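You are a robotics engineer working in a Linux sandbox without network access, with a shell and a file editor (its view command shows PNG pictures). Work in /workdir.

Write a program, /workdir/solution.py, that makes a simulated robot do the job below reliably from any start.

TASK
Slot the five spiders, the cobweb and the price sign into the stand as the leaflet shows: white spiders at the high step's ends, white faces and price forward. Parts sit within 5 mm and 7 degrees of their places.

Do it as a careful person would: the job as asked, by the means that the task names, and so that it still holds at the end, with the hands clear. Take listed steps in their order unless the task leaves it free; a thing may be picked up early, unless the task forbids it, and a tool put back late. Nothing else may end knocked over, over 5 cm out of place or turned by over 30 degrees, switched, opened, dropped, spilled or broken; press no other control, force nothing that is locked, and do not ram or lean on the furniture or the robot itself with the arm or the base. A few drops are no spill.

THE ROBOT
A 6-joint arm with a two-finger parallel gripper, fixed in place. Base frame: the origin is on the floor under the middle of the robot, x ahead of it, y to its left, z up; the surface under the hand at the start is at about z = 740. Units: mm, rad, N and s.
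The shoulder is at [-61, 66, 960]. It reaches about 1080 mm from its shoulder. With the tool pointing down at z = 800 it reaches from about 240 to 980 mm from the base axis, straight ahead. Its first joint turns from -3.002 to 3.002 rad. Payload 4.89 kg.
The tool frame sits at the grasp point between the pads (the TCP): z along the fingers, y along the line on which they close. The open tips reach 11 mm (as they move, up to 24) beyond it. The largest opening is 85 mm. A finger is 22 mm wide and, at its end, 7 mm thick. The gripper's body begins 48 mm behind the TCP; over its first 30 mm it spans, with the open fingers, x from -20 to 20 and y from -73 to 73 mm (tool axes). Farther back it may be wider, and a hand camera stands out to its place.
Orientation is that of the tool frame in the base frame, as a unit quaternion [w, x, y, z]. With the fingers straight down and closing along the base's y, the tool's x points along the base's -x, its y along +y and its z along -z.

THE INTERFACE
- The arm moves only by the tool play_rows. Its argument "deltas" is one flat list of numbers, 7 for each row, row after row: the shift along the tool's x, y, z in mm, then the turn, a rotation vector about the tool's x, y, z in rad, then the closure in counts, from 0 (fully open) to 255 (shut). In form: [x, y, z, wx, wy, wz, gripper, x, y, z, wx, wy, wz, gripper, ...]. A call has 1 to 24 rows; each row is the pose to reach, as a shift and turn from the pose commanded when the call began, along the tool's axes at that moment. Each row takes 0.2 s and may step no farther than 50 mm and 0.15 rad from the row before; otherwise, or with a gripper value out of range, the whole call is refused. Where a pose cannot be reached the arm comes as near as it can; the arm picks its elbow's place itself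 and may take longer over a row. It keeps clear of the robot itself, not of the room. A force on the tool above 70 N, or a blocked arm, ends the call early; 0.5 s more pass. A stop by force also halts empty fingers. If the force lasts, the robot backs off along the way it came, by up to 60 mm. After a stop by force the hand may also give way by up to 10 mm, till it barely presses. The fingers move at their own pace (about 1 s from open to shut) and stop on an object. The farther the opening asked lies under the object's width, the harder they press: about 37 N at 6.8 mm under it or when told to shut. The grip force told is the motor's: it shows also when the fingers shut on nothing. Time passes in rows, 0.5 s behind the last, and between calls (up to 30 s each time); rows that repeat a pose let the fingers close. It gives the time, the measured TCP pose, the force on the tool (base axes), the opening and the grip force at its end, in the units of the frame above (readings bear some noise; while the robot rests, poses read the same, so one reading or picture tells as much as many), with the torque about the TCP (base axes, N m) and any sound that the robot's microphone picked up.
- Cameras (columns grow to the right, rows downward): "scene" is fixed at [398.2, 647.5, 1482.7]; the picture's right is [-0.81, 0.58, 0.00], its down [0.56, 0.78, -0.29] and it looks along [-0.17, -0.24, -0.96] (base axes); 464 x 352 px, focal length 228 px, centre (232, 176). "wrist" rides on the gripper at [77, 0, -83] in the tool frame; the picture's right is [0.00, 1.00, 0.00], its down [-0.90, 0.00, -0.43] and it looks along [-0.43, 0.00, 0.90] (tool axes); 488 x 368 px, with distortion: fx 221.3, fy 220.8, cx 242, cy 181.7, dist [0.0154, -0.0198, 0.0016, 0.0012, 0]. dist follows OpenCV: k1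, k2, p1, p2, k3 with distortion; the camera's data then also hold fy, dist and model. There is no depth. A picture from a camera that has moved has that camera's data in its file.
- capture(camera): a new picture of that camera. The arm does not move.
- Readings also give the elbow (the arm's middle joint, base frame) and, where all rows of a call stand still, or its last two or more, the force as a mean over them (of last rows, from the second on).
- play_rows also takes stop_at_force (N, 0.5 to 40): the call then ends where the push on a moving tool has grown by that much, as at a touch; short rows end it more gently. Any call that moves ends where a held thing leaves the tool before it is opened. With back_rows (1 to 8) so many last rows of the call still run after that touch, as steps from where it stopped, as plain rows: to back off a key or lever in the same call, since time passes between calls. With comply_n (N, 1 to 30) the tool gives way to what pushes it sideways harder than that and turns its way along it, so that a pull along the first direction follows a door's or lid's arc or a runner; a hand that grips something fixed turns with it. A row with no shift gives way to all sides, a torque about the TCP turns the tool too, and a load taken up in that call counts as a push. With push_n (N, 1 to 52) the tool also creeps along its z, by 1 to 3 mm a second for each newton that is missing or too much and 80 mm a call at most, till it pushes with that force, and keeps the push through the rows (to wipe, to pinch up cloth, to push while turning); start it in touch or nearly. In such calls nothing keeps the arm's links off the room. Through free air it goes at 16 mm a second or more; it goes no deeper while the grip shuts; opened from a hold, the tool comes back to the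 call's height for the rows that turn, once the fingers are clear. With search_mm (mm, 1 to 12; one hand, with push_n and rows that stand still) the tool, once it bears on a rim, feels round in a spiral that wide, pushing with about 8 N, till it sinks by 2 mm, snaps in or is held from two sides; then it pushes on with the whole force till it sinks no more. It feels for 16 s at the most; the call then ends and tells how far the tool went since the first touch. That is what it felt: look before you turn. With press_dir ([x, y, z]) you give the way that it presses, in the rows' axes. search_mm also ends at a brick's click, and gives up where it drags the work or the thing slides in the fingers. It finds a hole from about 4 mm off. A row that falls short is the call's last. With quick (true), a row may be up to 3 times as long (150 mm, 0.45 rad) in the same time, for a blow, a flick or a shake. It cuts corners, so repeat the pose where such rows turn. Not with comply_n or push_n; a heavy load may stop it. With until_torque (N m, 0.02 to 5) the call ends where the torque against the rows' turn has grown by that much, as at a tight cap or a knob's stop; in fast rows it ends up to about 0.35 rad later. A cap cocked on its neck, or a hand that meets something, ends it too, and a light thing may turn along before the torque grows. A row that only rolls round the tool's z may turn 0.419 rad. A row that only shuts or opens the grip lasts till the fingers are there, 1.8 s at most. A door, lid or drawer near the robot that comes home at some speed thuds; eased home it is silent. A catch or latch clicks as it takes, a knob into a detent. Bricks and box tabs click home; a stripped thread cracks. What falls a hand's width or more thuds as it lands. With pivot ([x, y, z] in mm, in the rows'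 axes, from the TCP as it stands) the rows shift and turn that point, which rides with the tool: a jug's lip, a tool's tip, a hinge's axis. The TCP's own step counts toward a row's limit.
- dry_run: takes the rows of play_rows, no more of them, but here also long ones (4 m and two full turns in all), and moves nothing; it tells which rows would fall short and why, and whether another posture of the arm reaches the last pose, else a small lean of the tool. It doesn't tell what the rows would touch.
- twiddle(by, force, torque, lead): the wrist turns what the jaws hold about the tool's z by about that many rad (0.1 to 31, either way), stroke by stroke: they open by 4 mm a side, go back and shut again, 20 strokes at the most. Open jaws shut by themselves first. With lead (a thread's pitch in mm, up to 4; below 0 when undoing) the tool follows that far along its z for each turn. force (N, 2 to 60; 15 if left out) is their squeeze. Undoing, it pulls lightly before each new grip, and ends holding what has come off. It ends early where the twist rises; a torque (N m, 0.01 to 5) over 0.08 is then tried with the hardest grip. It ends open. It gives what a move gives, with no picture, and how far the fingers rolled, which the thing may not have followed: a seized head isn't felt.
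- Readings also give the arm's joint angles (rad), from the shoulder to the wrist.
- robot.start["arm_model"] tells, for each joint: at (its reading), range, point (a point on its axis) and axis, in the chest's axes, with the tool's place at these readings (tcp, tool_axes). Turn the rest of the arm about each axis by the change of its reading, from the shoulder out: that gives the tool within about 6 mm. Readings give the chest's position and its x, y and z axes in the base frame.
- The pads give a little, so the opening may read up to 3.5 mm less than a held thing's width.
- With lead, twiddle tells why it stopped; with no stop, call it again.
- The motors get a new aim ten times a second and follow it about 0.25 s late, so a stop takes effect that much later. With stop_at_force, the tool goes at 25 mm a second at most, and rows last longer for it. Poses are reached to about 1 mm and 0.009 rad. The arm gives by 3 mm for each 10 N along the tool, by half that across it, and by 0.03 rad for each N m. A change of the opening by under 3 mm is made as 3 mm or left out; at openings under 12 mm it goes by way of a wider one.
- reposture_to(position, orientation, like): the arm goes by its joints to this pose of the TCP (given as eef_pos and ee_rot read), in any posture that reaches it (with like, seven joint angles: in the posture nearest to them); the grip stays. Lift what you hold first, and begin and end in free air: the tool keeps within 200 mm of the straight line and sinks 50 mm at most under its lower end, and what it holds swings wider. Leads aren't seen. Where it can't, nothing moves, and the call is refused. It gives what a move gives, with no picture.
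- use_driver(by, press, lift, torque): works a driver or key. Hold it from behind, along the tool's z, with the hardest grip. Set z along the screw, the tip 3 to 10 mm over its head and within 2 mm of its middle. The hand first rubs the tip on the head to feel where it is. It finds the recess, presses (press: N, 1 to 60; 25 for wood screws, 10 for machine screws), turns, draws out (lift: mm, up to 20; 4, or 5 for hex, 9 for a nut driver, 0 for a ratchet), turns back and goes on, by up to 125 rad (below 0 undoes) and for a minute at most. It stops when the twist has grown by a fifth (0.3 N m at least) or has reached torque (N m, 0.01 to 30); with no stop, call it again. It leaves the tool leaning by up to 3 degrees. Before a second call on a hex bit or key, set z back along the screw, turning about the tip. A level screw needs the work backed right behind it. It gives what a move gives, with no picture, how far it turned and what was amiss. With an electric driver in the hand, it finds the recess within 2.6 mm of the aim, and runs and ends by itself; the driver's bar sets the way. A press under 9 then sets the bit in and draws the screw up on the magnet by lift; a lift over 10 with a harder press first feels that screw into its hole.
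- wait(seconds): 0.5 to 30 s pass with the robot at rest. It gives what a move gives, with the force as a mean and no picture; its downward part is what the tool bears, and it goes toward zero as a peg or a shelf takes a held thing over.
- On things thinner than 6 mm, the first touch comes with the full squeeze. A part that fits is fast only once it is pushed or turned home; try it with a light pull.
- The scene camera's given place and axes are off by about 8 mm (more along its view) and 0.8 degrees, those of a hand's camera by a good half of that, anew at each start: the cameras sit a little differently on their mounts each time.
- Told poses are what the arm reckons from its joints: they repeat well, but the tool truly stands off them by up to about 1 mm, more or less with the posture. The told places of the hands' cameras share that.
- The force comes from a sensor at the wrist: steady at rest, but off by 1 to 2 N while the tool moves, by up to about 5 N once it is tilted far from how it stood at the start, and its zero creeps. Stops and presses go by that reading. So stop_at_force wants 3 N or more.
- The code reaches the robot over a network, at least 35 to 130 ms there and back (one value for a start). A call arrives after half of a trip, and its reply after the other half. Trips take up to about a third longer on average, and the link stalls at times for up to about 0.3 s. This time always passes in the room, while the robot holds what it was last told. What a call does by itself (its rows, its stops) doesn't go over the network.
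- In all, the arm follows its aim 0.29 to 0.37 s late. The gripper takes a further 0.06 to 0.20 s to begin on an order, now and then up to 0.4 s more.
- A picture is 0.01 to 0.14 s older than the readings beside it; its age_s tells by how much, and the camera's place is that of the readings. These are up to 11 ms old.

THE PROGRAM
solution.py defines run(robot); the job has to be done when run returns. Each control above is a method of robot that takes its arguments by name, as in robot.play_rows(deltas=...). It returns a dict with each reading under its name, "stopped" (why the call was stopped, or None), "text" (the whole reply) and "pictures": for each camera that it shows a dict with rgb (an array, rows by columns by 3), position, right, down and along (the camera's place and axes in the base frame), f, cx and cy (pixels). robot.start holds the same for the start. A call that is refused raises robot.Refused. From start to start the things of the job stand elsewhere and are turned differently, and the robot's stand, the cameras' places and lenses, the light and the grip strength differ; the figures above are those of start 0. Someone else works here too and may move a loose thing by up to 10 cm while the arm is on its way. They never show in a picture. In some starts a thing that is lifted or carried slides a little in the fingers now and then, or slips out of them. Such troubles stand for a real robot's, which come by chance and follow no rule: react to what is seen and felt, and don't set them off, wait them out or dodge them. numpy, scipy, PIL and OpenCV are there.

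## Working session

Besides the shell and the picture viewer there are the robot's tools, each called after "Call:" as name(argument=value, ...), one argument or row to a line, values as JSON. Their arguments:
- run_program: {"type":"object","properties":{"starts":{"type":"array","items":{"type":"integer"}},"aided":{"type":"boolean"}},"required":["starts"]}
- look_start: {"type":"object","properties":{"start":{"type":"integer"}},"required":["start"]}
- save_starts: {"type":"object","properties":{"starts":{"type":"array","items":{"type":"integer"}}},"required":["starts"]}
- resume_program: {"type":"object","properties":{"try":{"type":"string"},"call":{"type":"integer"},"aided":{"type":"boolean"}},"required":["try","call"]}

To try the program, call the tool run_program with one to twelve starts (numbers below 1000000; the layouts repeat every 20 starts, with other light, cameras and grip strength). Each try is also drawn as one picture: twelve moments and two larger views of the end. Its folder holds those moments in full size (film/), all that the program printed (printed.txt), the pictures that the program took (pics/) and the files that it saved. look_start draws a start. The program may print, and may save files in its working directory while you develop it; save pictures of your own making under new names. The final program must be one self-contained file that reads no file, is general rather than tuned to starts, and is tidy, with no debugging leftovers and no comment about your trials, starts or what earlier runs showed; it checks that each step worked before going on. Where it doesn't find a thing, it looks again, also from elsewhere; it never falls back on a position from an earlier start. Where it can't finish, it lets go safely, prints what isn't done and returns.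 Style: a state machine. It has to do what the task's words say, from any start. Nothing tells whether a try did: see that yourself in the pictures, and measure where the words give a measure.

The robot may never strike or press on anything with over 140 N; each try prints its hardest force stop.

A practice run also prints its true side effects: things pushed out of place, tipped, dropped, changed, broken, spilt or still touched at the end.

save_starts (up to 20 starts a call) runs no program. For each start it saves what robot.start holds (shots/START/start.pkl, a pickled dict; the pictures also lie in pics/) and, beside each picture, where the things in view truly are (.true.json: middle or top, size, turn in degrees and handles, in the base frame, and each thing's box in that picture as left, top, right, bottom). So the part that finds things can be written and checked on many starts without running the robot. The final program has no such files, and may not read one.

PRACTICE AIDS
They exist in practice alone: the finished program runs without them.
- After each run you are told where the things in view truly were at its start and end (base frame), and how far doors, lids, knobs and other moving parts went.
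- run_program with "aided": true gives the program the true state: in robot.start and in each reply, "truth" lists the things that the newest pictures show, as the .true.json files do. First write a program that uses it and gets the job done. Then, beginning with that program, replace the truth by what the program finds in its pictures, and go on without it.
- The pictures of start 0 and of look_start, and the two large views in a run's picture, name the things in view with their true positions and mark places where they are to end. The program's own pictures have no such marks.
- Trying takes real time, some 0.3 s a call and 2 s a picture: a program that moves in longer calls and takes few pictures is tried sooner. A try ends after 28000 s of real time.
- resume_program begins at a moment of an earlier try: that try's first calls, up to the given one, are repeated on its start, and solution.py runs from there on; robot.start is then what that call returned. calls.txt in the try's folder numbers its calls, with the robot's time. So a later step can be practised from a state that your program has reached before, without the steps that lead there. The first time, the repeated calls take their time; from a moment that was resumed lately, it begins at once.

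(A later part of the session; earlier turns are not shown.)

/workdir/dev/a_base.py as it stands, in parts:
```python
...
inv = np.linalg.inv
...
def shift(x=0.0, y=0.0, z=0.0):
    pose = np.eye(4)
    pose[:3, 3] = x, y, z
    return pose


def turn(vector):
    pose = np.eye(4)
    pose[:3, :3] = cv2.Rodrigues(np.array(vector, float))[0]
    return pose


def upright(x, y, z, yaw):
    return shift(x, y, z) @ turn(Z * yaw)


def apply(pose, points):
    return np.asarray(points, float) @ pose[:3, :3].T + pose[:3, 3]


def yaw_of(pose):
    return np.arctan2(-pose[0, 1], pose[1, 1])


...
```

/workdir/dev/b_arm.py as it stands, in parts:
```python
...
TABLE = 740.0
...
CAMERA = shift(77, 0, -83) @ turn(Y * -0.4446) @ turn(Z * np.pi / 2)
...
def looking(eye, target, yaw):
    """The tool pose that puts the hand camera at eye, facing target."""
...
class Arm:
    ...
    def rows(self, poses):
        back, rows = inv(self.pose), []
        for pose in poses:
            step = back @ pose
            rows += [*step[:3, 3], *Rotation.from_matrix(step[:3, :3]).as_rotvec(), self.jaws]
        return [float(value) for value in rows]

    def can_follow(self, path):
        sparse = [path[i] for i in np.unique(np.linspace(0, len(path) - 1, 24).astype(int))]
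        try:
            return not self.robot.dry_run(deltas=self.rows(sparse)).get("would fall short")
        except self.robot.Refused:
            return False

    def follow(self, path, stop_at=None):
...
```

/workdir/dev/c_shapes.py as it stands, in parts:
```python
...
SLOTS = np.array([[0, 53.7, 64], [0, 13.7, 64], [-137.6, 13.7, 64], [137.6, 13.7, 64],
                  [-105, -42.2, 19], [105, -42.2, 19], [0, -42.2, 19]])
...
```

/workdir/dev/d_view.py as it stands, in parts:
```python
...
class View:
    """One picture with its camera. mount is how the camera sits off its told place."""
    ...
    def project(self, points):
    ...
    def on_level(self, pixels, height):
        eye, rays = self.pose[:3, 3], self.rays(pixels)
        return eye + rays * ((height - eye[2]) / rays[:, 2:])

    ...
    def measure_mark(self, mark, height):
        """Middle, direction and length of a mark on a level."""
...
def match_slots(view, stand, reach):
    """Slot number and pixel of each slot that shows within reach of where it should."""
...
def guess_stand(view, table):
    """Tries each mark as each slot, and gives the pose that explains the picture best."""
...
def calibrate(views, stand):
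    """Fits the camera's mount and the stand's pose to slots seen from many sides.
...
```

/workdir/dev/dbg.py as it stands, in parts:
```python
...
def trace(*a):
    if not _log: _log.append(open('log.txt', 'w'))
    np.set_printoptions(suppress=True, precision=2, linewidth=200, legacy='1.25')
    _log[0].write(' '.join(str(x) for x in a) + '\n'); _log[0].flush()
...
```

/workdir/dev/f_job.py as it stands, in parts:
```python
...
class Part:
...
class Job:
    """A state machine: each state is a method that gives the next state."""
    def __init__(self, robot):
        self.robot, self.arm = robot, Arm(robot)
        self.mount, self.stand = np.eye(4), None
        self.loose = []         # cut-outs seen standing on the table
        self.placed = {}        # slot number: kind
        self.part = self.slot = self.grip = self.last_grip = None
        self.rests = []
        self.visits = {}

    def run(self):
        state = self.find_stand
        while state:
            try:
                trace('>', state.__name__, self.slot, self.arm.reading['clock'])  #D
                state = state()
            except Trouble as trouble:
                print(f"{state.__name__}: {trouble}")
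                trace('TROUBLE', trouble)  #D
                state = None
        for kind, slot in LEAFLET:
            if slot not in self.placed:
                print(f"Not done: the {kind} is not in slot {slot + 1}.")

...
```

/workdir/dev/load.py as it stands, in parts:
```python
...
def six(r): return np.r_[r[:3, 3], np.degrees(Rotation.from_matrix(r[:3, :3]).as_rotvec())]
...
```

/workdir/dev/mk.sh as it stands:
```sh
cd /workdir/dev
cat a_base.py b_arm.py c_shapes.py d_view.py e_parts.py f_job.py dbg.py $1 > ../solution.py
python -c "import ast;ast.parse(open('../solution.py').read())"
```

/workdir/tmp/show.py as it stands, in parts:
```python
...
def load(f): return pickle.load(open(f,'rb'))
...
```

```bash
cd /workdir; ls runs/016_start1; cat runs/016_start1/log.txt; cat runs/016_start1/calls.txt | tail -30; cat runs/016_start1/printed.txt | tail
```

```text
calls.txt
film
film.png
log.txt
pics
printed.txt
solution.py
v001.pkl
v002.pkl
v003.pkl
v004.pkl
v005.pkl
v006.pkl
v007.pkl
v008.pkl
v009.pkl
v010.pkl
v011.pkl
> find_stand None 0.0
  [v001]
> calibrate_camera None 4.1
  [v002]
  [v003]
  [v004]
  [v005]
  [v006]
cal 5 32 0.3 [1.8714994306824428, -0.4356185991823023, 0.5941059464230141, 0.0007060506994971166, 0.005383944227210341, 0.007364409000161178, 388.90800412107103, 325.6174782459976, 740.5779439759478, 2.228931980051552]
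> survey None 33.8
  [v007]
  parts [('whi', array([651.,  83.]), -60, 0.84), ('pri', array([548.,  24.]), -60, 0.93), ('bro', array([599.,  54.]), -60, 0.84)]
  [v008]
  parts [('whi', array([651.,  83.]), -60, 0.84), ('whi', array([160., 573.]), -45, 0.84), ('pri', array([548.,  24.]), -60, 0.93), ('bro', array([599.,  54.]), -60, 0.84), ('cob', array([201., 614.]), -45, 0.59)]
  [v009]
  parts [('whi', array([650.,  84.]), -60, 0.87), ('whi', array([160., 573.]), -45, 0.84), ('pri', array([548.,  24.]), -60, 0.93), ('bro', array([599.,  54.]), -60, 0.84), ('bro', array([702., 114.]), -60, 0.78), ('cob', array([201., 614.]), -45, 0.59)]
  [v010]
  parts [('whi', array([161., 572.]), -45, 0.9), ('whi', array([650.,  84.]), -60, 0.87), ('pri', array([548.,  24.]), -60, 0.93), ('bro', array([599.,  54.]), -60, 0.84), ('bro', array([702., 114.]), -60, 0.78), ('bro', array([119., 530.]), -45, 0.77), ('cob', array([202., 614.]), -45, 0.71)]
> choose None 73.1
  chose cobweb [202.3  613.72] [  0.   0. 108.] [180.  -0.   0.] roll [-1.23  1.38  1.38]
> sight 0 73.1
  [v011]
  sight 0.68 [ 0.04  1.98 -0.    1.65  0.    0.12] TRUE [-0.5  0.4 -0.6] yaw 0.6 tilt 92 h 165.0
> grasp 0 85.7
  hold 2.9 15.8 [ 0.    0.16  0.   -0.   -0.   -0.15]
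> carry 0 94.3
  no route [array([ 373.69,  314.73, 1026.5 ]), array([ 373.69,  314.73, 1006.5 ])]
TROUBLE the stand is out of reach
36 62.1 s play_rows
37 63.1 s play_rows
38 63.1 s capture
39 67.6 s dry_run
40 72.2 s play_rows
41 73.1 s play_rows
42 73.2 s capture
43 79.3 s dry_run
44 79.5 s dry_run
45 79.7 s dry_run
46 79.8 s dry_run
47 84.8 s play_rows
48 85.7 s play_rows
49 85.8 s capture
50 87.3 s play_rows
51 91.4 s play_rows
52 92.8 s play_rows
53 94.3 s play_rows
54 94.5 s dry_run
55 94.6 s dry_run
56 94.7 s dry_run
57 94.8 s dry_run
58 94.8 s dry_run
59 94.9 s dry_run
60 95.2 s dry_run
61 95.2 s dry_run
62 95.3 s dry_run
63 95.4 s dry_run
64 95.5 s dry_run
65 95.6 s dry_run
carry: the stand is out of reach
Not done: the cobweb is not in slot 1.
Not done: the brown spider is not in slot 2.
Not done: the white spider is not in slot 3.
Not done: the white spider is not in slot 4.
Not done: the brown spider is not in slot 5.
Not done: the brown spider is not in slot 6.
Not done: the price sign is not in slot 7.
```

View /workdir/start0/pics/000_scene.png

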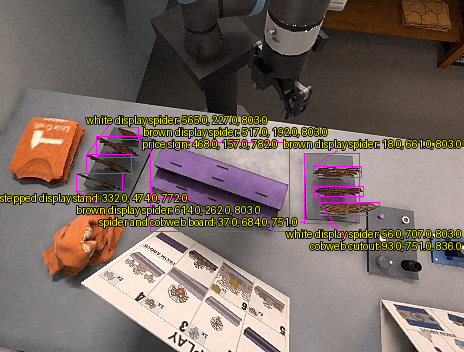

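```bash
cd /workdir/dev; python - <<'E'
import re
s=open('b_arm.py').read()
s=s.replace('''            return not self.robot.dry_run(deltas=self.rows(sparse)).get("would fall short")
        except self.robot.Refused:
            return False
''','''            reply = self.robot.dry_run(deltas=self.rows(sparse))
            if reply.get("would fall short"): trace('  dry', reply['text'].replace('\\n', ' | ')[:400], [p[:3, 3].round() for p in sparse[::4]])  #D
            return not reply.get("would fall short")
        except self.robot.Refused:
            trace('  dry refused')  #D
            return False
''')
open('b_arm.py','w').write(s)
E
cat >> dbg.py <<'E'


import base64
def snap(job, state):
    d = {k: v for k, v in job.__dict__.items() if k not in ('robot', 'arm')}
    def plain(v):
        if isinstance(v, Part): return ('PART', id(v), dict((k, x) for k, x in v.__dict__.items() if k != 'shape'))
        if isinstance(v, list): return [plain(x) for x in v]
        return v
    d = {k: plain(v) for k, v in d.items()}
    pickle.dump((d, state.__name__, job.arm.jaws), open('s%03d.pkl' % _calls[0], 'wb'))
    trace('>', state.__name__, job.slot, 't', job.arm.reading['clock'], 'call', _calls[0])
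_calls = [0]
class _Counting:
    def __init__(self, robot): self.r = robot
    def __getattr__(self, name):
        v = getattr(self.r, name)
        if name in ('play_rows', 'dry_run', 'capture', 'wait', 'reposture_to'):
            def f(**k):
                _calls[0] += 1
                return v(**k)
            return f
        return v
_RESUME = None
def run(robot):
    job = Job(_Counting(robot))
    if _RESUME:
        _calls[0] = _RESUME[0]
        d, name, job.arm.jaws = pickle.loads(base64.b64decode(_RESUME[1]))
        made = {}
        def live(v):
            if isinstance(v, tuple) and len(v) == 3 and isinstance(v[0], str) and v[0] == 'PART':
                if v[1] not in made:
                    made[v[1]] = Part(v[2]['kind'], v[2]['pose']); made[v[1]].__dict__.update(v[2])
                return made[v[1]]
            if isinstance(v, list): return [live(x) for x in v]
            return v
        job.__dict__.update({k: live(v) for k, v in d.items()})
        job.arm.reading = robot.wait(seconds=0.5) if 'eef_pos' not in robot.start else robot.start
        job.run(getattr(job, name))
    else:
        job.run()
E
python - <<'E'
s=open('/workdir/dev/f_job.py').read()
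s=s.replace('''    def run(self):
        state = self.find_stand
''','''    def run(self, state=None):
        state = state or self.find_stand
''')
s=s.replace("trace('>', state.__name__, self.slot, self.arm.reading['clock'])  #D","snap(self, state)  #D")
s=s.replace("        self.rests = []\n","        self.rests, self.across = [], 0.0\n")
open('/workdir/dev/f_job.py','w').write(s)
E
cat > res.sh <<'E'
# usage: res.sh run_folder call
cd /workdir/dev
python -c "
import base64,sys
print('_RESUME = (%d, %r)' % (int('$2'), base64.b64encode(open('../runs/$1/s%03d.pkl' % int('$2'),'rb').read()).decode()))" > /tmp/res.py
sh mk.sh /tmp/res.py
E
sh mk.sh
```

```text
(no output)
```

Call:
run_program(
  starts=[1],
  aided=true,
)

```text
start 1: the program ran to its end; ended at 99 s after 65 calls; force stops 0; side effects: sp web is still touched; picture: runs/017_start1/film.png
truly, at the start (base frame, mm): stepped display stand middle [389.0, 326.0, 772.0], turned 128.0 degrees; brown display spider middle [120.0, 530.0, 803.0], turned -44.0 degrees; brown display spider middle [599.0, 53.0, 803.0], turned -60.0 degrees; brown display spider middle [702.0, 114.0, 803.0], turned -60.0 degrees; white display spider middle [161.0, 573.0, 803.0], turned -44.0 degrees; white display spider middle [651.0, 84.0, 803.0], turned -60.0 degrees; cobweb cutout middle [202.0, 614.0, 836.0], turned -44.0 degrees; price sign middle [547.0, 23.0, 782.0], turned -60.0 degrees; spider leaflet middle [588.0, 496.0, 873.0], turned -52.0 degrees; spider and cobweb board middle [141.0, 551.0, 751.0], turned -44.0 degrees
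truly, at the end (base frame, mm): stepped display stand middle [389.0, 326.0, 772.0], turned 128.0 degrees; brown display spider middle [120.0, 530.0, 803.0], turned -44.0 degrees; brown display spider middle [599.0, 53.0, 803.0], turned -60.0 degrees; white display spider middle [162.0, 573.0, 803.0], turned -44.0 degrees; white display spider middle [651.0, 84.0, 803.0], turned -60.0 degrees; cobweb cutout middle [204.0, 616.0, 849.0], turned -45.0 degrees; price sign middle [547.0, 23.0, 782.0], turned -60.0 degrees; spider and cobweb board middle [141.0, 551.0, 751.0], turned -44.0 degrees; focus lens middle [99.0, 750.0, 763.0], turned -45.0 degrees; air nozzle middle [145.0, 795.0, 775.0], turned -45.0 degrees; lens parts board middle [74.0, 774.0, 751.0], turned -45.0 degrees; spider leaflet middle [588.0, 496.0, 873.0], turned -52.0 degrees
carry: the stand is out of reach
Not done: the cobweb is not in slot 1.
Not done: the brown spider is not in slot 2.
Not done: the white spider is not in slot 3.
Not done: the white spider is not in slot 4.
Not done: the brown spider is not in slot 5.
Not done: the brown spider is not in slot 6.
Not done: the price sign is not in slot 7.
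```

```bash
cd /workdir; grep -A30 '> grasp' runs/017_start1/log.txt | cut -c1-700
```

```text
> grasp 0 t 89.5 call 49
  hold 3.3 15.9 [ 0.    0.17  0.    0.15 -0.   -0.39]
> carry 0 t 98.2 call 53
  dry would fall short: row 23, 24 (row 23: joint 6 at its end (1 is at the shoulder); short by 5.0 mm and 1.902 rad; another posture of the arm reaches the last pose) [array([204., 615., 925.]), array([ 210.,  604., 1028.]), array([ 246.,  540., 1052.]), array([ 283.,  475., 1065.]), array([ 313.,  422., 1062.]), array([ 350.,  357., 1044.])]
  dry would fall short: row 23, 24 (row 23: joint 6 at its end (1 is at the shoulder); short by 5.0 mm and 1.902 rad; another posture of the arm reaches the last pose) [array([204., 615., 925.]), array([ 210.,  604., 1023.]), array([ 246.,  540., 1024.]), array([ 283.,  475., 1025.]), array([ 313.,  422., 1026.]), array([ 350.,  357., 1027.])]
  dry would fall short: row 23, 24 (row 23: joint 6 at its end (1 is at the shoulder); short by 4.0 mm and 1.92 rad; another posture of the arm reaches the last pose) [array([204., 615., 925.]), array([ 206.,  597., 1023.]), array([ 224.,  496., 1024.]), array([ 252.,  413., 1025.]), array([ 285.,  365., 1026.]), array([ 336.,  330., 1027.])]
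  dry would fall short: row 23, 24 (row 23: joint 6 at its end (1 is at the shoulder); short by 6.0 mm and 1.902 rad; another posture of the arm reaches the last pose) [array([204., 615., 925.]), array([ 210.,  604., 1032.]), array([ 246.,  540., 1081.]), array([ 283.,  475., 1105.]), array([ 313.,  422., 1098.]), array([ 350.,  357., 1062.])]
  dry would fall short: row 23, 24 (row 23: joint 6 at its end (1 is at the shoulder); short by 5.0 mm and 1.92 rad; another posture of the arm reaches the last pose) [array([204., 615., 925.]), array([ 206.,  597., 1028.]), array([ 224.,  496., 1052.]), array([ 252.,  413., 1065.]), array([ 285.,  365., 1062.]), array([ 336.,  330., 1044.])]
  dry would fall short: row 23, 24 (row 23: joint 6 at its end (1 is at the shoulder); short by 7.0 mm and 1.902 rad; another posture of the arm reaches the last pose) [array([204., 615., 925.]), array([ 210.,  604., 1038.]), array([ 246.,  540., 1116.]), array([ 283.,  475., 1154.]), array([ 313.,  422., 1143.]), array([ 350.,  357., 1083.])]
  dry would fall short: row 23, 24 (row 23: joint 6 at its end (1 is at the shoulder); short by 5.0 mm and 1.902 rad; another posture of the arm reaches the last pose) [array([204., 615., 925.]), array([ 210.,  604., 1028.]), array([ 246.,  540., 1051.]), array([ 283.,  475., 1063.]), array([ 313.,  422., 1059.]), array([ 350.,  357., 1040.])]
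  dry would fall short: row 23, 24 (row 23: joint 6 at its end (1 is at the shoulder); short by 5.0 mm and 1.902 rad; another posture of the arm reaches the last pose) [array([204., 615., 925.]), array([ 210.,  604., 1023.]), array([ 246.,  540., 1023.]), array([ 283.,  475., 1023.]), array([ 313.,  422., 1023.]), array([ 350.,  357., 1023.])]
  dry would fall short: row 23, 24 (row 23: joint 6 at its end (1 is at the shoulder); short by 4.0 mm and 1.92 rad; another posture of the arm reaches the last pose) [array([204., 615., 925.]), array([ 206.,  597., 1023.]), array([ 224.,  496., 1023.]), array([ 252.,  413., 1023.]), array([ 285.,  365., 1023.]), array([ 336.,  330., 1023.])]
  dry would fall short: row 23, 24 (row 23: joint 6 at its end (1 is at the shoulder); short by 6.0 mm and 1.902 rad; another posture of the arm reaches the last pose) [array([204., 615., 925.]), array([ 210.,  604., 1032.]), array([ 246.,  540., 1080.]), array([ 283.,  475., 1103.]), array([ 313.,  422., 1095.]), array([ 350.,  357., 1058.])]
  dry would fall short: row 23, 24 (row 23: joint 6 at its end (1 is at the shoulder); short by 5.0 mm and 1.92 rad; another posture of the arm reaches the last pose) [array([204., 615., 925.]), array([ 206.,  597., 1028.]), array([ 224.,  496., 1051.]), array([ 252.,  413., 1063.]), array([ 285.,  365., 1059.]), array([ 336.,  330., 1040.])]
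  dry would fall short: row 23, 24 (row 23: joint 6 at its end (1 is at the shoulder); short by 7.0 mm and 1.902 rad; another posture of the arm reaches the last pose) [array([204., 615., 925.]), array([ 210.,  604., 1038.]), array([ 246.,  540., 1115.]), array([ 283.,  475., 1152.]), array([ 313.,  422., 1140.]), array([ 350.,  357., 1079.])]
  no route [array([ 374.25,  314.09, 1027.6 ]), array([ 374.25,  314.09, 1007.6 ])]
TROUBLE the stand is out of reach
```

```bash
cd /workdir/dev; python - <<'E'
s=open('b_arm.py').read()
s=s.replace('''        back, rows = inv(self.pose), []
        for pose in poses:
            step = back @ pose
            rows += [*step[:3, 3], *Rotation.from_matrix(step[:3, :3]).as_rotvec(), self.jaws]
''','''        back, rows, before = inv(self.pose), [], np.zeros(3)
        for pose in poses:
            step = back @ pose
            vector = Rotation.from_matrix(step[:3, :3]).as_rotvec()
            if np.linalg.norm(vector - before) > np.pi:     # past half a turn: go on the same way round
                vector *= 1 - 2 * np.pi / np.linalg.norm(vector)
            rows += [*step[:3, 3], *vector, self.jaws]
            before = vector
''')
open('b_arm.py','w').write(s)
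E
sh res.sh 017_start1 53
```

```text
(no output)
```

Call:
resume_program(
  try="runs/017_start1",
  call=53,
  aided=true,
)

```text
start 1: the program ran to its end; ended at 332 s after 167 calls; force stops 0; side effects: sp white0 is still touched; picture: runs/018_start1/film.png
truly, at the start (base frame, mm): stepped display stand middle [389.0, 326.0, 772.0], turned 128.0 degrees; brown display spider middle [120.0, 530.0, 803.0], turned -44.0 degrees; brown display spider middle [599.0, 53.0, 803.0], turned -60.0 degrees; brown display spider middle [702.0, 114.0, 803.0], turned -60.0 degrees; white display spider middle [161.0, 573.0, 803.0], turned -44.0 degrees; white display spider middle [651.0, 84.0, 803.0], turned -60.0 degrees; cobweb cutout middle [202.0, 614.0, 836.0], turned -44.0 degrees; price sign middle [547.0, 23.0, 782.0], turned -60.0 degrees; spider leaflet middle [588.0, 496.0, 873.0], turned -52.0 degrees; spider and cobweb board middle [141.0, 551.0, 751.0], turned -44.0 degrees
truly, at the end (base frame, mm): stepped display stand middle [389.0, 326.0, 772.0], turned 128.0 degrees; brown display spider middle [120.0, 530.0, 803.0], turned -44.0 degrees; brown display spider middle [378.0, 317.0, 844.0], turned 128.0 degrees; white display spider middle [327.0, 450.0, 975.0], turned 127.0 degrees; white display spider middle [464.0, 209.0, 844.0], turned 128.0 degrees; cobweb cutout middle [347.0, 292.0, 877.0], turned 128.0 degrees; price sign middle [548.0, 25.0, 782.0], turned -60.0 degrees; spider leaflet middle [588.0, 496.0, 873.0], turned -52.0 degrees; spider and cobweb board middle [141.0, 551.0, 751.0], turned -44.0 degrees; focus lens middle [99.0, 750.0, 763.0], turned -45.0 degrees; air nozzle middle [145.0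, 795.0, 775.0], turned -45.0 degrees
the white spider is not seated
carry: the stand has moved
Not done: the white spider is not in slot 4.
Not done: the brown spider is not in slot 5.
Not done: the brown spider is not in slot 6.
Not done: the price sign is not in slot 7.
```

```bash
cd /workdir; cat runs/018_start1/log.txt | cut -c1-400
```

```text
> carry 0 t 98.2 call 53
  [v001]
  stand [-0.95 -0.8   0.    0.    0.   -0.02] [5, 6, 0]
> feel 0 t 109.2 call 59
  [v002]
  feel early -0.1 band [-2.62 -0.65] tips [ -0.11   0.   108.84] TRUE [-2.6 -0.3 -0.7] yaw -0.1 tilt 90 h 165.0
> regrip 0 t 115.4 call 63
  hold 2.9 15.8 [-0.    0.22  0.   -0.1   0.   -0.17]
> feel_again 0 t 119.9 call 67
  [v003]
  feel early -0.3 band [ 0.04 -0.35] tips [  0.17   0.   107.94] TRUE [ 0.6 -0.2 -0.7] yaw -0.5 tilt 90 h 165.0
> insert 0 t 122.9 call 70
  peck [0.  0.4] [ 0.26  0.87 -2.5 ]
  push [  0.37   0.22 -10.  ] [0.11 0.8  1.2 ]
> release 0 t 130.8 call 75
  released F [0.14 0.02 0.2 ]
> check 0 t 135.4 call 77
  [v004]
  seated 0 0.44 [ 1.49 -0.    0.3  -0.46  0.15 -0.  ] TRUE [ 0.6  0.3 -0.9] yaw 0.6 tilt 90 h 165.0
> choose 0 t 138.0 call 81
  chose brown spider [599.29  53.46] [37.  0. 46.] [ -0. -60.   0.] roll [ 0.91 -1.74 -0.89]
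> sight 1 t 138.0 call 84
  [v005]
  sight 0.89 [ 0.74  0.38 -0.   -0.01 -0.    0.19] TRUE [-0.5 -0.9 -0.2] yaw 0.3 tilt 90 h 99.0
> grasp 1 t 143.4 call 88
  hold 3.3 16.3 [-0.    0.31  0.   -0.06  0.   -0.17]
> carry 1 t 152.3 call 92
  [v006]
  stand [1.91 1.32 0.   0.   0.   0.02] [4, 6, 1, 3]
> feel 1 t 163.8 call 98
  [v007]
  feel early 0.2 band [-1.77  0.57] tips [ 0.34  0.   38.24] TRUE [-2.  -0.7 -0.2] yaw -0.2 tilt 90 h 99.0
> regrip 1 t 170.0 call 102
  hold 2.9 16.3 [-0.    0.48  0.   -0.19 -0.   -0.3 ]
> feel_again 1 t 176.1 call 106
  [v008]
  feel early -0.2 band None tips [36.94  0.   45.14] TRUE [-0.  -0.2 -0.2] yaw -0.4 tilt 90 h 99.0
> feel 1 t 182.2 call 111
  [v009]
  feel early -0.02 band None tips [36.94  0.   45.13] TRUE [ 0.7 -0.4 -0.2] yaw -0.6 tilt 90 h 99.0
> insert 1 t 186.0 call 114
  peck [0. 0.] [-0.15 -0.93 -0.8 ]
  push [ -0.26   0.48 -10.28] [-1.67 -1.36  6.  ]
> release 1 t 194.4 call 119
  released F [-1.31 -1.39  3.1 ]
> check 1 t 198.1 call 121
  [v010]
  seated 1 0.85 [-1.24  0.    0.54 -0.14  0.59 -0.  ] TRUE [-1.1 -0.3 -0.4] yaw 0.6 tilt 90 h 99.0
> choose 1 t 202.6 call 125
  chose white spider [649.85  84.43] [ 0.  0. 38.] [180.  -0.   0.] roll [-2.17  1.1   1.1 ]
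> sight 2 t 202.6 call 128
  [v011]
  sight 0.79 [ 2.43  0.89 -0.    0.26  0.   -0.19] TRUE [-1.   1.  -0.2] yaw 0.7 tilt 90 h 99.0
> grasp 2 t 207.4 call 132
  hold 3.3 15.8 [ 0.   -0.67  0.    0.13 -0.   -0.14]
> carry 2 t 216.5 call 136
  [v012]
  stand [-0.35 -3.62  0.    0.    0.   -0.21] [6, 4, 2]
> feel 2 t 227.2 call 142
  [v013]
  feel early 0.2 band [-2.49 -0.3 ] tips [ 0.39  0.   38.54] TRUE [-3.  -0.3 -0.1] yaw -0.4 tilt 90 h 99.0
> regrip 2 t 233.2 call 146
  hold 2.9 16.5 [-0.    0.7   0.    0.15  0.    0.06]
> feel_again 2 t 237.7 call 150
  [v014]
  feel early 0.0 band [-0.09 -0.43] tips [-0.13  0.   37.44] TRUE [-0.1  0.3 -0.2] yaw -0.1 tilt 90 h 99.0
> insert 2 t 240.7 call 153
  peck [-0.   0.6] [-0.92  0.47 -1.4 ]
  push [-0.98  0.39 -1.6 ] [-1.16 -0.37  0.8 ]
  peck [-0.   0.6] [-0.58  0.59 -1.2 ]
  push [-0.72  0.52 -1.3 ] [-1.42 -0.55  0.9 ]
  peck [-0.   0.6] [-0.86  0.56 -1.5 ]
  push [-0.79  0.52 -1.5 ] [-0.7 -0.1  0.9]
  peck [0.  0.4] [-0.58  0.8  -1.2 ]
  push [-0.87  0.58 -1.4 ] [-1.4   0.31  0.7 ]
  peck [0.  0.4] [-0.73  0.38 -1.2 ]
  push [-1.05  0.43 -1.5 ] [-0.88  0.16  1.1 ]
  peck [0.  0.4] [-0.52  0.54 -1.3 ]
  push [-0.9  0.7 -1.7] [-0.58  0.06  0.9 ]
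> regrip_beside 2 t 280.8 call 184
> regrip 2 t 283.8 call 186
  hold 2.9 16.3 [ 0.   -0.13  0.   -0.1  -0.    0.16]
> feel_again 2 t 288.2 call 190
  [v015]
  feel early 0.0 band [ 0.22 -0.51] tips [ 0.11  0.   38.54] TRUE [-0.  -0.1 -0.2] yaw -0.5 tilt 90 h 99.0
> insert 2 t 291.0 call 193
  peck [-0.   0.6] [-0.46  0.59 -1.6 ]
  push [ -0.73   0.39 -10.  ] [-3.4   0.82  4.3 ]
> release 2 t 299.2 call 198
  released F [-0.18 -0.24  0.9 ]
> check 2 t 304.1 call 200
  [v016]
  seated 2 0.34 [-0.76  0.   -0.75  0.42  1.    0.  ] TRUE [-1.2  0.1 -0.4] yaw 0.8 tilt 90 h 99.0
> choose 2 t 307.0 call 204
  chose white spider [161.28 572.05] [ 0.  0. 38.] [-0. -0.  0.] roll [ 1.95 -1.43 -1.43]
> sight 3 t 307.0 call 207
  [v017]
  sight 0.75 [ 0.51  0.29  0.    0.55 -0.   -0.01] TRUE [-0.7  1.4 -0.2] yaw 1.1 tilt 90 h 99.0
> grasp 3 t 313.9 call 211
  hold 3.3 16.3 [-0.   -0.38  0.   -0.24  0.   -0.28]
> carry 3 t 323.0 call 215
  [v018]
  stand False []
TROUBLE the stand has moved
```

View /workdir/runs/018_start1/film.png

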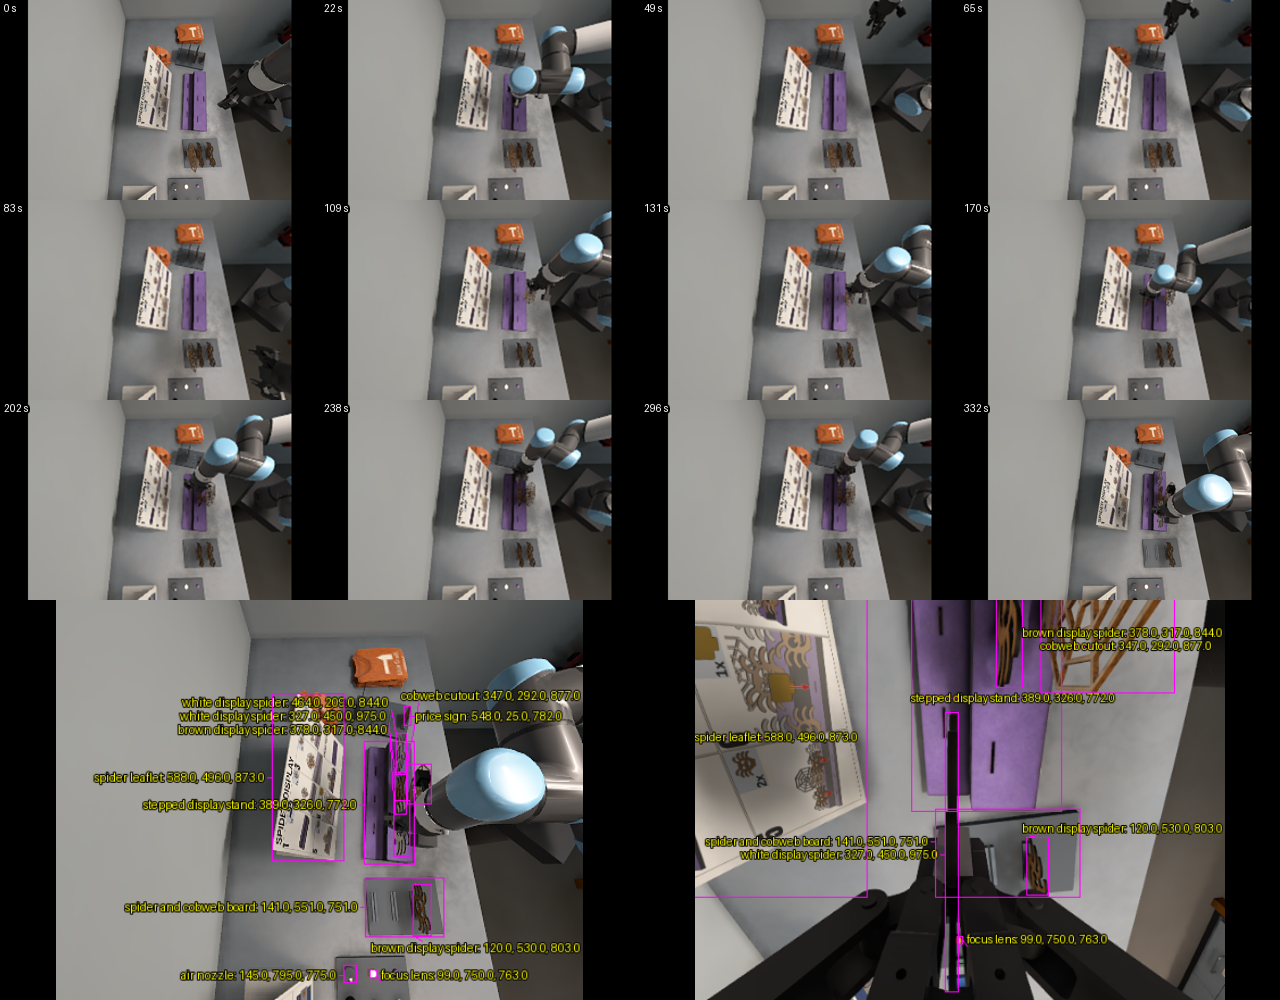

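```bash
cd /workdir; cat tmp/show.py; R=runs/018_start1; python tmp/show.py tmp/a.png 1 3 $R/v001.pkl $R/v006.pkl $R/v012.pkl $R/v018.pkl $R/v016.pkl $R/v008.pkl; cd dev; python - <<'E'
exec(open('load.py').read())
for f in sorted(glob.glob('../runs/018_start1/v*.pkl')):
    d=pickle.load(open(f,'rb'))
    t=[t for t in d['truth'] if 'stand' in t['name']]
    if t: t=t[0]; print(f[-8:],t['centre'],t['yaw'],d['stand'][:3,3],np.degrees(yaw_of(d['stand'])).round(2))
E
```

```text
import sys,pickle,cv2,numpy as np
def load(f): return pickle.load(open(f,'rb'))
def mont(files,out,scale=2,cols=2):
    ims=[]
    for f in files:
        im=load(f)['pic']['rgb'][:,:,::-1] if f.endswith('pkl') else cv2.imread(f)
        im=cv2.resize(im,None,fx=scale,fy=scale,interpolation=cv2.INTER_CUBIC); cv2.putText(im,f.split('/')[-1],(5,20),0,0.6,(0,255,255),1); ims.append(im)
    H=max(i.shape[0] for i in ims); W=max(i.shape[1] for i in ims)
    ims=[cv2.copyMakeBorder(i,0,H-i.shape[0],0,W-i.shape[1],0) for i in ims]
    while len(ims)%cols: ims.append(np.zeros_like(ims[0]))
    cv2.imwrite(out,np.vstack([np.hstack(ims[i:i+cols]) for i in range(0,len(ims),cols)]))
if __name__=='__main__': mont(sys.argv[4:],sys.argv[1],float(sys.argv[2]),int(sys.argv[3]))
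v001.pkl [389.0, 326.0, 772.0] 128.0 [389.03 325.56 740.66] 127.39
v002.pkl [389.0, 326.0, 772.0] 128.0 [390.24 325.28 740.66] 127.37
v003.pkl [389.0, 326.0, 772.0] 128.0 [390.24 325.28 740.66] 127.37
v004.pkl [389.0, 326.0, 772.0] 128.0 [390.24 325.28 740.66] 127.37
v005.pkl [389.0, 326.0, 772.0] 128.0 [390.24 325.28 740.66] 127.37
v006.pkl [389.0, 326.0, 772.0] 128.0 [390.24 325.28 740.66] 127.37
v007.pkl [389.0, 326.0, 772.0] 128.0 [388.03 326.   740.66] 127.39
v008.pkl [389.0, 326.0, 772.0] 128.0 [388.03 326.   740.66] 127.39
v009.pkl [389.0, 326.0, 772.0] 128.0 [388.03 326.   740.66] 127.39
v010.pkl [389.0, 326.0, 772.0] 128.0 [388.03 326.   740.66] 127.39
v011.pkl [389.0, 326.0, 772.0] 128.0 [388.03 326.   740.66] 127.39
v012.pkl [389.0, 326.0, 772.0] 128.0 [388.03 326.   740.66] 127.39
v013.pkl [389.0, 326.0, 772.0] 128.0 [391.12 327.92 740.66] 127.19
v014.pkl [389.0, 326.0, 772.0] 128.0 [391.12 327.92 740.66] 127.19
v015.pkl [389.0, 326.0, 772.0] 128.0 [391.12 327.92 740.66] 127.19
v016.pkl [389.0, 326.0, 772.0] 128.0 [391.12 327.92 740.66] 127.19
v017.pkl [389.0, 326.0, 772.0] 128.0 [391.12 327.92 740.66] 127.19
v018.pkl [389.0, 326.0, 772.0] 128.0 [391.12 327.92 740.66] 127.19
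```

View /workdir/tmp/a.png

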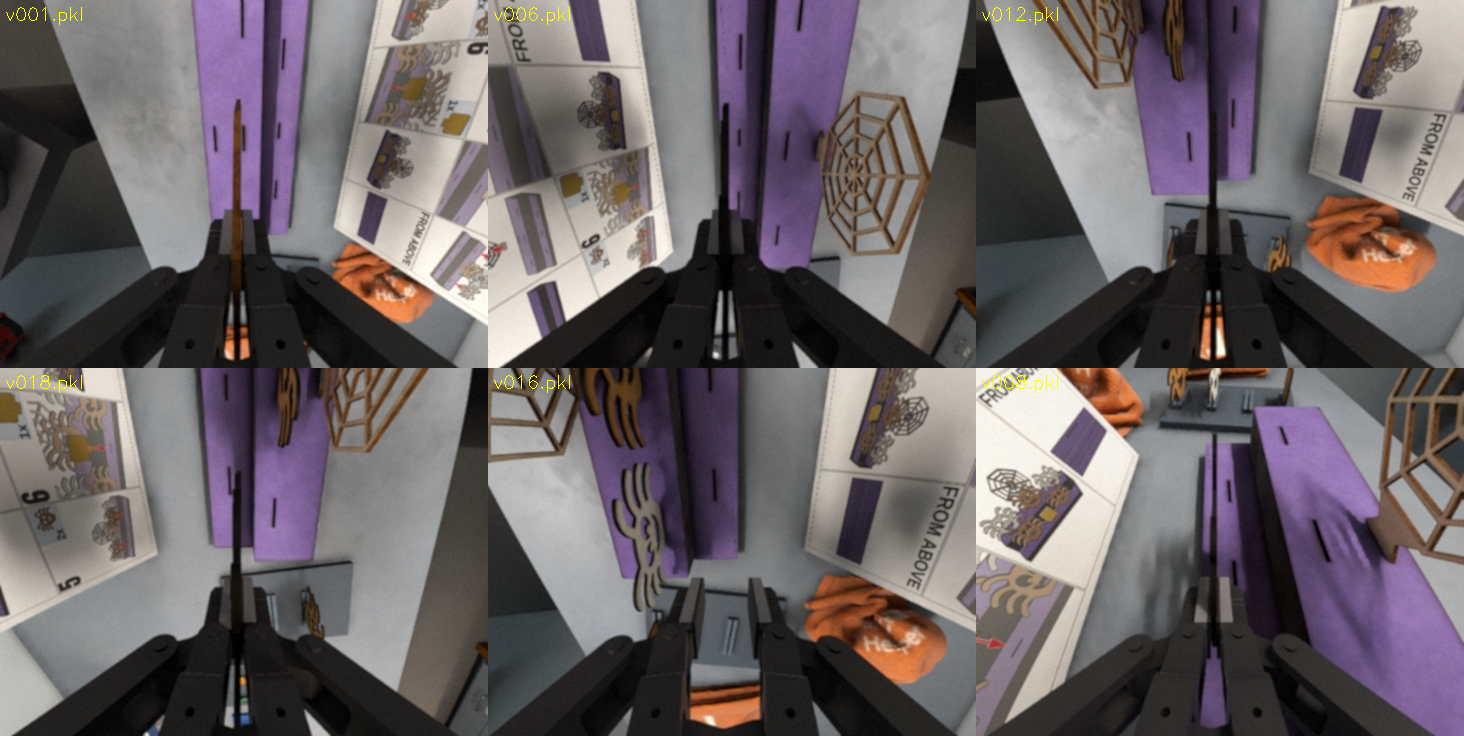

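```bash
cd /workdir/dev; grep cal ../runs/017_start1/log.txt; cat > t_ba.py <<'E'
exec(open('load.py').read())
def ld(r,ns): return [pickle.load(open(f'../runs/{r}/v{n:03d}.pkl','rb')) for n in ns]
def ba(ds,stand,mount):
    vs=[View(d['pic'],mount) for d in ds]
    values=np.r_[mount[:3,3],Rotation.from_matrix(mount[:3,:3]).as_rotvec(),stand[:3,3],yaw_of(stand)]
    def unpack(values):
        for view in vs: view.mount = shift(*values[:3]) @ turn(values[3:6])
        return vs[0].mount, upright(*values[6:])
    def errors(values):
        places = apply(unpack(values)[1], SLOTS)
        misses = [view.project(places[slot]) - pixel for view, slot, pixel in seen]
        return np.r_[np.ravel(misses), values[:3] / 30, values[3:6] * 10, (values[8] - TABLE) / 30]
    for reach in (10,5,4):
        stand=unpack(values)[1]
        seen = [(view, *match) for view in vs for match in match_slots(view, stand, reach)]
        values = least_squares(errors, values, loss="soft_l1", f_scale=0.3, x_scale="jac").x
    mount,stand=unpack(values)
    print('mount',six(mount),'stand',stand[:3,3],np.degrees(yaw_of(stand)).round(2),'rms',errors(values).std().round(2))
    for v in vs:
        m=match_slots(v,stand,6)
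        e=np.array([apply(inv(stand),v.on_level(p,stand[2,3]+SLOTS[k,2])[0])-SLOTS[k] for k,p in m]).reshape(-1,3)
        print('  eye',apply(inv(stand),v.pose[:3,3]).round(),[k for k,_ in m],e[:,0].round(1),e[:,1].round(1))
    return mount,stand
if __name__=='__main__':
    c=ld('017_start1',range(2,7)); h=ld('018_start1',[1,6,12,18])
    ba(c,h[0]['stand'],h[0]['mount']); ba(c+h,h[0]['stand'],h[0]['mount']);ba(c+h+ld('016_start1',range(2,7)),h[0]['stand'],h[0]['mount'])
E
python t_ba.py
```

```text
> find_stand None t 0.0 call 0
> calibrate_camera None t 4.1 call 5
cal 5 32 0.3 [2.2011641619617857, -0.6490778845606047, 0.5675256961439935, -0.0004959940775465008, 0.004172148876055865, 0.012881066852167694, 389.02549640121975, 325.55794506874963, 740.6612594490681, 2.2233480550696636]
> survey None t 33.5 call 26
> choose None t 78.1 call 42
> sight 0 t 78.1 call 45
> grasp 0 t 89.5 call 49
> carry 0 t 98.2 call 53
mount [ 2.2  -0.65  0.57 -0.03  0.24  0.74] stand [389.03 325.56 740.66] 127.39 rms 0.3
  eye [ -6.  -3. 289.] [np.int64(5), np.int64(3), np.int64(6), np.int64(1), np.int64(4), np.int64(0)] [ 0.5  0.3 -0.2 -0.2 -0.  -0.7] [ 0.  -0.1 -0.1 -0.2  0.  -0.2]
  eye [ 77.  58. 288.] [np.int64(3), np.int64(5), np.int64(0), np.int64(1), np.int64(6), np.int64(4), np.int64(2)] [ 0.3  0.1 -0.4 -0.2 -0.2 -0.3  0.9] [ 0.1 -0.1 -0.1 -0.  -0.   0.3  0.3]
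  eye [ 61.  31. 288.] [np.int64(0), np.int64(3), np.int64(1), np.int64(2), np.int64(5), np.int64(6)] [-0.2  0.2 -0.2  1.  -0.4 -0.1] [-0.1  0.3  0.1  0.3  0.1 -0.1]
  eye [-62. -21. 290.] [np.int64(2), np.int64(0), np.int64(4), np.int64(1), np.int64(6), np.int64(5)] [ 1.  -0.1 -0.4 -0.2 -0.4  0.3] [ 0.2 -0.4  0.1 -0.2 -0.1 -0.1]
  eye [-83. -63. 289.] [np.int64(4), np.int64(2), np.int64(6), np.int64(1), np.int64(5), np.int64(0), np.int64(3)] [-0.2  0.6  0.1 -0.3  0.2 -1.1  0.3] [ 0.2  0.1  0.1 -0.1  0.3 -0.2  0. ]
mount [ 1.28  0.35  0.66  0.21  0.46 -0.14] stand [389.   325.52 740.48] 128.28 rms 0.3
  eye [ -6.  -2. 289.] [np.int64(5), np.int64(3), np.int64(6), np.int64(1), np.int64(4), np.int64(0)] [ 0.5  0.2 -0.2 -0.3 -0.2 -0.8] [-0.1 -0.  -0.3 -0.1 -0.1 -0.1]
  eye [ 77.  57. 288.] [np.int64(3), np.int64(5), np.int64(0), np.int64(1), np.int64(6), np.int64(4), np.int64(2)] [ 0.4  0.2 -0.6 -0.3 -0.1 -0.1  0.9] [ 0.1  0.1 -0.1 -0.1  0.2  0.6  0.3]
  eye [ 61.  29. 289.] [np.int64(0), np.int64(3), np.int64(1), np.int64(2), np.int64(5), np.int64(6)] [-0.4  0.4 -0.3  1.  -0.4 -0.1] [-0.   0.   0.1  0.5  0.2  0.2]
  eye [-63. -22. 290.] [np.int64(2), np.int64(0), np.int64(4), np.int64(1), np.int64(6), np.int64(5)] [ 1.  -0.1 -0.2 -0.1 -0.3  0.6] [ 0.1 -0.4  0.  -0.3 -0.1 -0. ]
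  eye [-82. -62. 289.] [np.int64(4), np.int64(2), np.int64(6), np.int64(1), np.int64(5), np.int64(0), np.int64(3)] [-0.2  0.6  0.2 -0.2  0.3 -1.1  0.2] [ 0.1  0.2 -0.  -0.   0.2 -0.2  0.1]
  eye [ 77.  16. 369.] [np.int64(5), np.int64(6), np.int64(0)] [-0.2 -0.3 -0.3] [-0.   0.2 -0.2]
  eye [-78. -56. 329.] [np.int64(4), np.int64(6), np.int64(1), np.int64(3)] [-0.7  0.  -0.3  0.5] [ 0.  -0.  -0.2 -0. ]
  eye [-61. -20. 330.] [np.int64(6), np.int64(4), np.int64(2)] [-0.1  0.2  0.6] [-0.4 -0.   0.1]
  eye [ 62. -24. 330.] [np.int64(6), np.int64(3)] [0.2 0.4] [-0.  0.]
mount [ 1.3   0.16  0.62  0.18  0.45 -0.12] stand [388.95 325.56 740.51] 128.26 rms 0.31
  eye [ -6.  -2. 289.] [np.int64(5), np.int64(3), np.int64(6), np.int64(1), np.int64(4), np.int64(0)] [ 0.5  0.2 -0.3 -0.3 -0.3 -0.8] [-0.1 -0.1 -0.3 -0.2 -0.1 -0.2]
  eye [ 77.  57. 288.] [np.int64(3), np.int64(5), np.int64(0), np.int64(1), np.int64(6), np.int64(4), np.int64(2)] [ 0.3  0.1 -0.6 -0.3 -0.2 -0.2  0.9] [ 0.1  0.1 -0.  -0.   0.2  0.6  0.3]
  eye [ 61.  29. 289.] [np.int64(0), np.int64(3), np.int64(1), np.int64(2), np.int64(5), np.int64(6)] [-0.4  0.3 -0.4  0.9 -0.5 -0.2] [-0.   0.1  0.1  0.5  0.3  0.2]
  eye [-63. -22. 290.] [np.int64(2), np.int64(0), np.int64(4), np.int64(1), np.int64(6), np.int64(5)] [ 0.9 -0.2 -0.3 -0.2 -0.4  0.5] [ 0.1 -0.4  0.  -0.3 -0.1 -0.1]
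  eye [-83. -62. 289.] [np.int64(4), np.int64(2), np.int64(6), np.int64(1), np.int64(5), np.int64(0), np.int64(3)] [-0.3  0.5  0.2 -0.3  0.2 -1.2  0.2] [ 0.   0.1 -0.1 -0.1  0.1 -0.3 -0. ]
  eye [ 77.  16. 369.] [np.int64(5), np.int64(6), np.int64(0)] [-0.4 -0.4 -0.4] [-0.1  0.2 -0.2]
  eye [-78. -56. 329.] [np.int64(4), np.int64(6), np.int64(1), np.int64(3)] [-0.7 -0.  -0.4  0.5] [-0.  -0.1 -0.3 -0.1]
  eye [-61. -20. 330.] [np.int64(6), np.int64(4), np.int64(2)] [-0.2  0.2  0.6] [-0.4 -0.1  0.1]
  eye [ 62. -24. 330.] [np.int64(6), np.int64(3)] [0.2 0.4] [-0.   0.1]
  eye [ -6.  -2. 289.] [np.int64(5), np.int64(3), np.int64(6), np.int64(1), np.int64(4), np.int64(0)] [ 0.6  0.3 -0.2 -0.2 -0.1 -0.8] [-0.1 -0.1 -0.2 -0.1 -0.1 -0.2]
  eye [ 76.  57. 289.] [np.int64(3), np.int64(5), np.int64(0), np.int64(1), np.int64(6), np.int64(4), np.int64(2)] [ 0.3  0.1 -0.7 -0.2 -0.5 -0.4  0.9] [ 0.1  0.1 -0.  -0.   0.3  0.6  0.4]
  eye [ 62.  29. 288.] [np.int64(0), np.int64(3), np.int64(1), np.int64(2), np.int64(5), np.int64(6)] [-0.2  0.6 -0.1  1.1  0.2  0. ] [-0.2 -0.1 -0.1  0.2  0.1  0. ]
  eye [-64. -22. 289.] [np.int64(2), np.int64(0), np.int64(4), np.int64(1), np.int64(6), np.int64(5)] [ 1.1 -0.2 -0.  -0.1 -0.1  0.3] [ 0.2 -0.3  0.2 -0.1 -0.   0.1]
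  eye [-83. -62. 290.] [np.int64(4), np.int64(2), np.int64(6), np.int64(1), np.int64(5), np.int64(0), np.int64(3)] [ 0.1  0.7 -0.  -0.1  0.2 -0.7  0.5] [ 0.1  0.2 -0.   0.   0.1 -0.1  0.1]
```

```bash
cd /workdir/dev; cat > t_sim.py <<'E'
exec(open('load.py').read())
rng=np.random.default_rng(0)
def proj(cam,P):
    l=apply(inv(cam),P); return l[:,:2]/l[:,2:]*221
def trial(design,syaw):
    stand=upright(400,400,740,syaw); ahead=0.55
    mount=shift(*rng.normal(0,[2,2,5]))@turn(rng.normal(0,0.007,3))
    sysoff=rng.normal(0,[0.4,0.1,0],(7,3))
    obs=[]
    for yaw,back,aside,tx,h in design:
        tg=apply(stand,[tx,0,70]); eye=apply(upright(*tg,ahead+yaw),[-back,aside,h])
        tool=looking(eye,tg,ahead+yaw); told=tool@CAMERA
        true=shift(*rng.normal(0,0.25,3))@tool@turn(rng.normal(0,0.0007,3))@CAMERA@mount
        uv=proj(true,apply(stand,SLOTS+sysoff))+rng.normal(0,0.12,(7,2))
        ok=(abs(uv[:,0])<230)&(uv[:,1]>-170)&(uv[:,1]<50)&(rng.random(7)>0.1)
        obs.append((told,ok,uv))
    def err(v):
        m=shift(*v[:3])@turn(v[3:6]); P=apply(upright(*v[6:]),SLOTS)
        return np.r_[np.concatenate([(proj(t@m,P)-uv)[ok].ravel() for t,ok,uv in obs]),v[:3]/30,v[3:6]*10,(v[8]-740)/30]
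    v=least_squares(err,np.r_[np.zeros(6),400,400,740,syaw],x_scale='jac').x
    m=shift(*v[:3])@turn(v[3:6])
    # error of a point under the TCP
    p=apply(inv(CAMERA@mount),[0,0,210]); e=apply(CAMERA@m,p)-[0,0,210]; e=e-(apply(CAMERA@m,p)-(CAMERA@m)[:3,3])*e[2]/293
    return np.degrees(v[9]-syaw),v[8]-740,e[0],e[1],sum(o[1].sum() for o in obs)
D={'now':[(-2.4,0,0,0,220),(-0.8,100,0,0,220),(0,40,60,0,220),(0.8,20,-60,0,220),(2.4,100,0,0,220)],
'ends':[(-2.4,0,0,-130,220),(-0.8,100,0,130,220),(0,40,60,0,220),(0.8,20,-60,-130,220),(2.4,100,0,130,220)],
'ends2':[(-2.4,20,0,-130,220),(-1.6,100,0,130,200),(-0.8,100,0,-130,200),(0.8,20,0,130,220),(1.6,100,0,-130,200),(2.4,100,0,130,220)],
'ends3':[(-2.4,20,0,-100,220),(-1.6,100,0,100,200),(-0.8,100,0,-100,200),(0.8,20,0,100,220),(1.6,100,0,-100,200),(2.4,100,0,100,220)],
'ends4':[(-2.4,20,0,-130,240),(-1.6,110,0,130,170),(-0.8,110,0,-130,240),(0.8,20,0,130,170),(1.6,110,0,-130,170),(2.4,110,0,130,240)],
}
for k,d in D.items():
    r=np.array([trial(d,rng.uniform(-3,3)) for _ in range(60)]); print(k,np.sqrt((r**2).mean(0)))
E
python t_sim.py
```

```text
now [ 0.48  0.65  0.18  0.34 26.31]
ends [ 0.08  0.61  0.16  0.16 20.94]
ends2 [ 0.08  1.23  0.25  0.14 24.59]
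ends3 [ 0.1   0.97  0.24  0.14 25.5 ]
ends4 [ 0.08  0.85  0.25  0.16 24.07]
```

```bash
cd /workdir/dev; ls ../runs/009_start0; cat > t_res.py <<'E'
exec(open('load.py').read())
trace=lambda *a:None
for s in range(10):
    fs=sorted(glob.glob(f'../runs/009_start{s}/cal*.pkl'))
    vs=[View(pickle.load(open(f,'rb'))['pic']) for f in fs]
    st=None
    for v in vs:
        st=guess_stand(v,740) if st is None else st
    r=calibrate(vs,st)
    if not r: print(s,'none'); continue
    mount,stand=r
    E={k:[] for k in range(7)};Ln={k:[] for k in range(7)}
    for v in vs:
        for mark in v.marks:
            places=apply(stand,SLOTS)
            k=np.linalg.norm(v.project(places) - mark[0].mean(0), axis=1).argmin()
            mid,d,l=v.measure_mark(mark,places[k,2])
            e=apply(inv(stand),mid)-SLOTS[k]
            if np.linalg.norm(e)<3: E[k].append(e[:2]); Ln[k].append(l)
    print(s,'x',np.array([np.mean(E[k],0)[0] if E[k] else np.nan for k in range(7)]),'y',np.array([np.mean(E[k],0)[1] if E[k] else np.nan for k in range(7)]),'len',np.array([np.mean(Ln[k]) for k in range(7)]).round(1))
E
python t_res.py
```

```text
cal0.pkl
cal1.pkl
cal2.pkl
cal3.pkl
cal4.pkl
calls.txt
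film
film.png
find.pkl
front0.pkl
front1.pkl
front2.pkl
front3.pkl
front4.pkl
front5.pkl
front6.pkl
log.txt
pics
printed.txt
solution.py
survey0.pkl
survey1.pkl
things.pkl
0 x [-0.24 -0.03  0.42  0.53 -0.2   0.09 -0.11] y [-0.08 -0.03  0.1   0.21 -0.05  0.12 -0.01] len [36.4 35.9 36.8 36.8 36.5 37.1 24.2]
1 x [-0.55 -0.11  0.84  0.3  -0.24  0.09 -0.2 ] y [-0.26 -0.12  0.22  0.07  0.11  0.04 -0.05] len [35.8 35.3 36.1 36.2 36.  36.8 23.8]
2 x [-0.36 -0.01  0.46  0.41 -0.08 -0.06 -0.09] y [-0.08  0.02  0.15  0.1   0.01  0.03 -0.13] len [36.3 35.8 36.9 36.9 36.6 37.4 24.6]
3 x [-0.18  0.07  0.54  0.54 -0.54 -0.01 -0.14] y [-0.18 -0.06  0.03  0.1   0.02  0.29  0.05] len [36.1 35.7 36.6 36.2 36.1 37.2 24.2]
4 x [-0.31 -0.1   0.58  0.33 -0.3  -0.1  -0.2 ] y [-0.14 -0.03  0.16  0.09 -0.1   0.08 -0.13] len [36.4 35.7 36.8 36.5 36.6 36.9 24.5]
5 x [-0.26  0.08  0.38  0.24 -0.31 -0.09  0.04] y [-0.11 -0.02  0.21  0.09 -0.06  0.13 -0.1 ] len [36.3 35.7 36.6 36.3 36.2 37.1 24.3]
6 x [-0.37 -0.04  0.39  0.39 -0.17 -0.06 -0.13] y [-0.07  0.    0.1   0.16 -0.03  0.06 -0.1 ] len [36.5 36.  36.7 36.8 36.4 37.  24.5]
7 x [-0.39 -0.12  0.8   0.4  -0.59 -0.16  0.03] y [-0.19 -0.11  0.05  0.09  0.    0.16 -0.01] len [36.6 35.9 36.6 36.6 36.4 37.2 24.2]
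8 x [-0.37  0.12  0.43  0.69 -0.27 -0.22 -0.22] y [-0.12 -0.08  0.05  0.13  0.03  0.36 -0.01] len [36.2 35.8 36.6 36.5 36.3 36.4 24.4]
9 x [-0.24 -0.01  0.45  0.37 -0.22 -0.1   0.03] y [-0.03  0.02  0.14  0.17 -0.05  0.02 -0.16] len [36.4 35.7 36.9 36.8 36.6 37.3 24.5]
```

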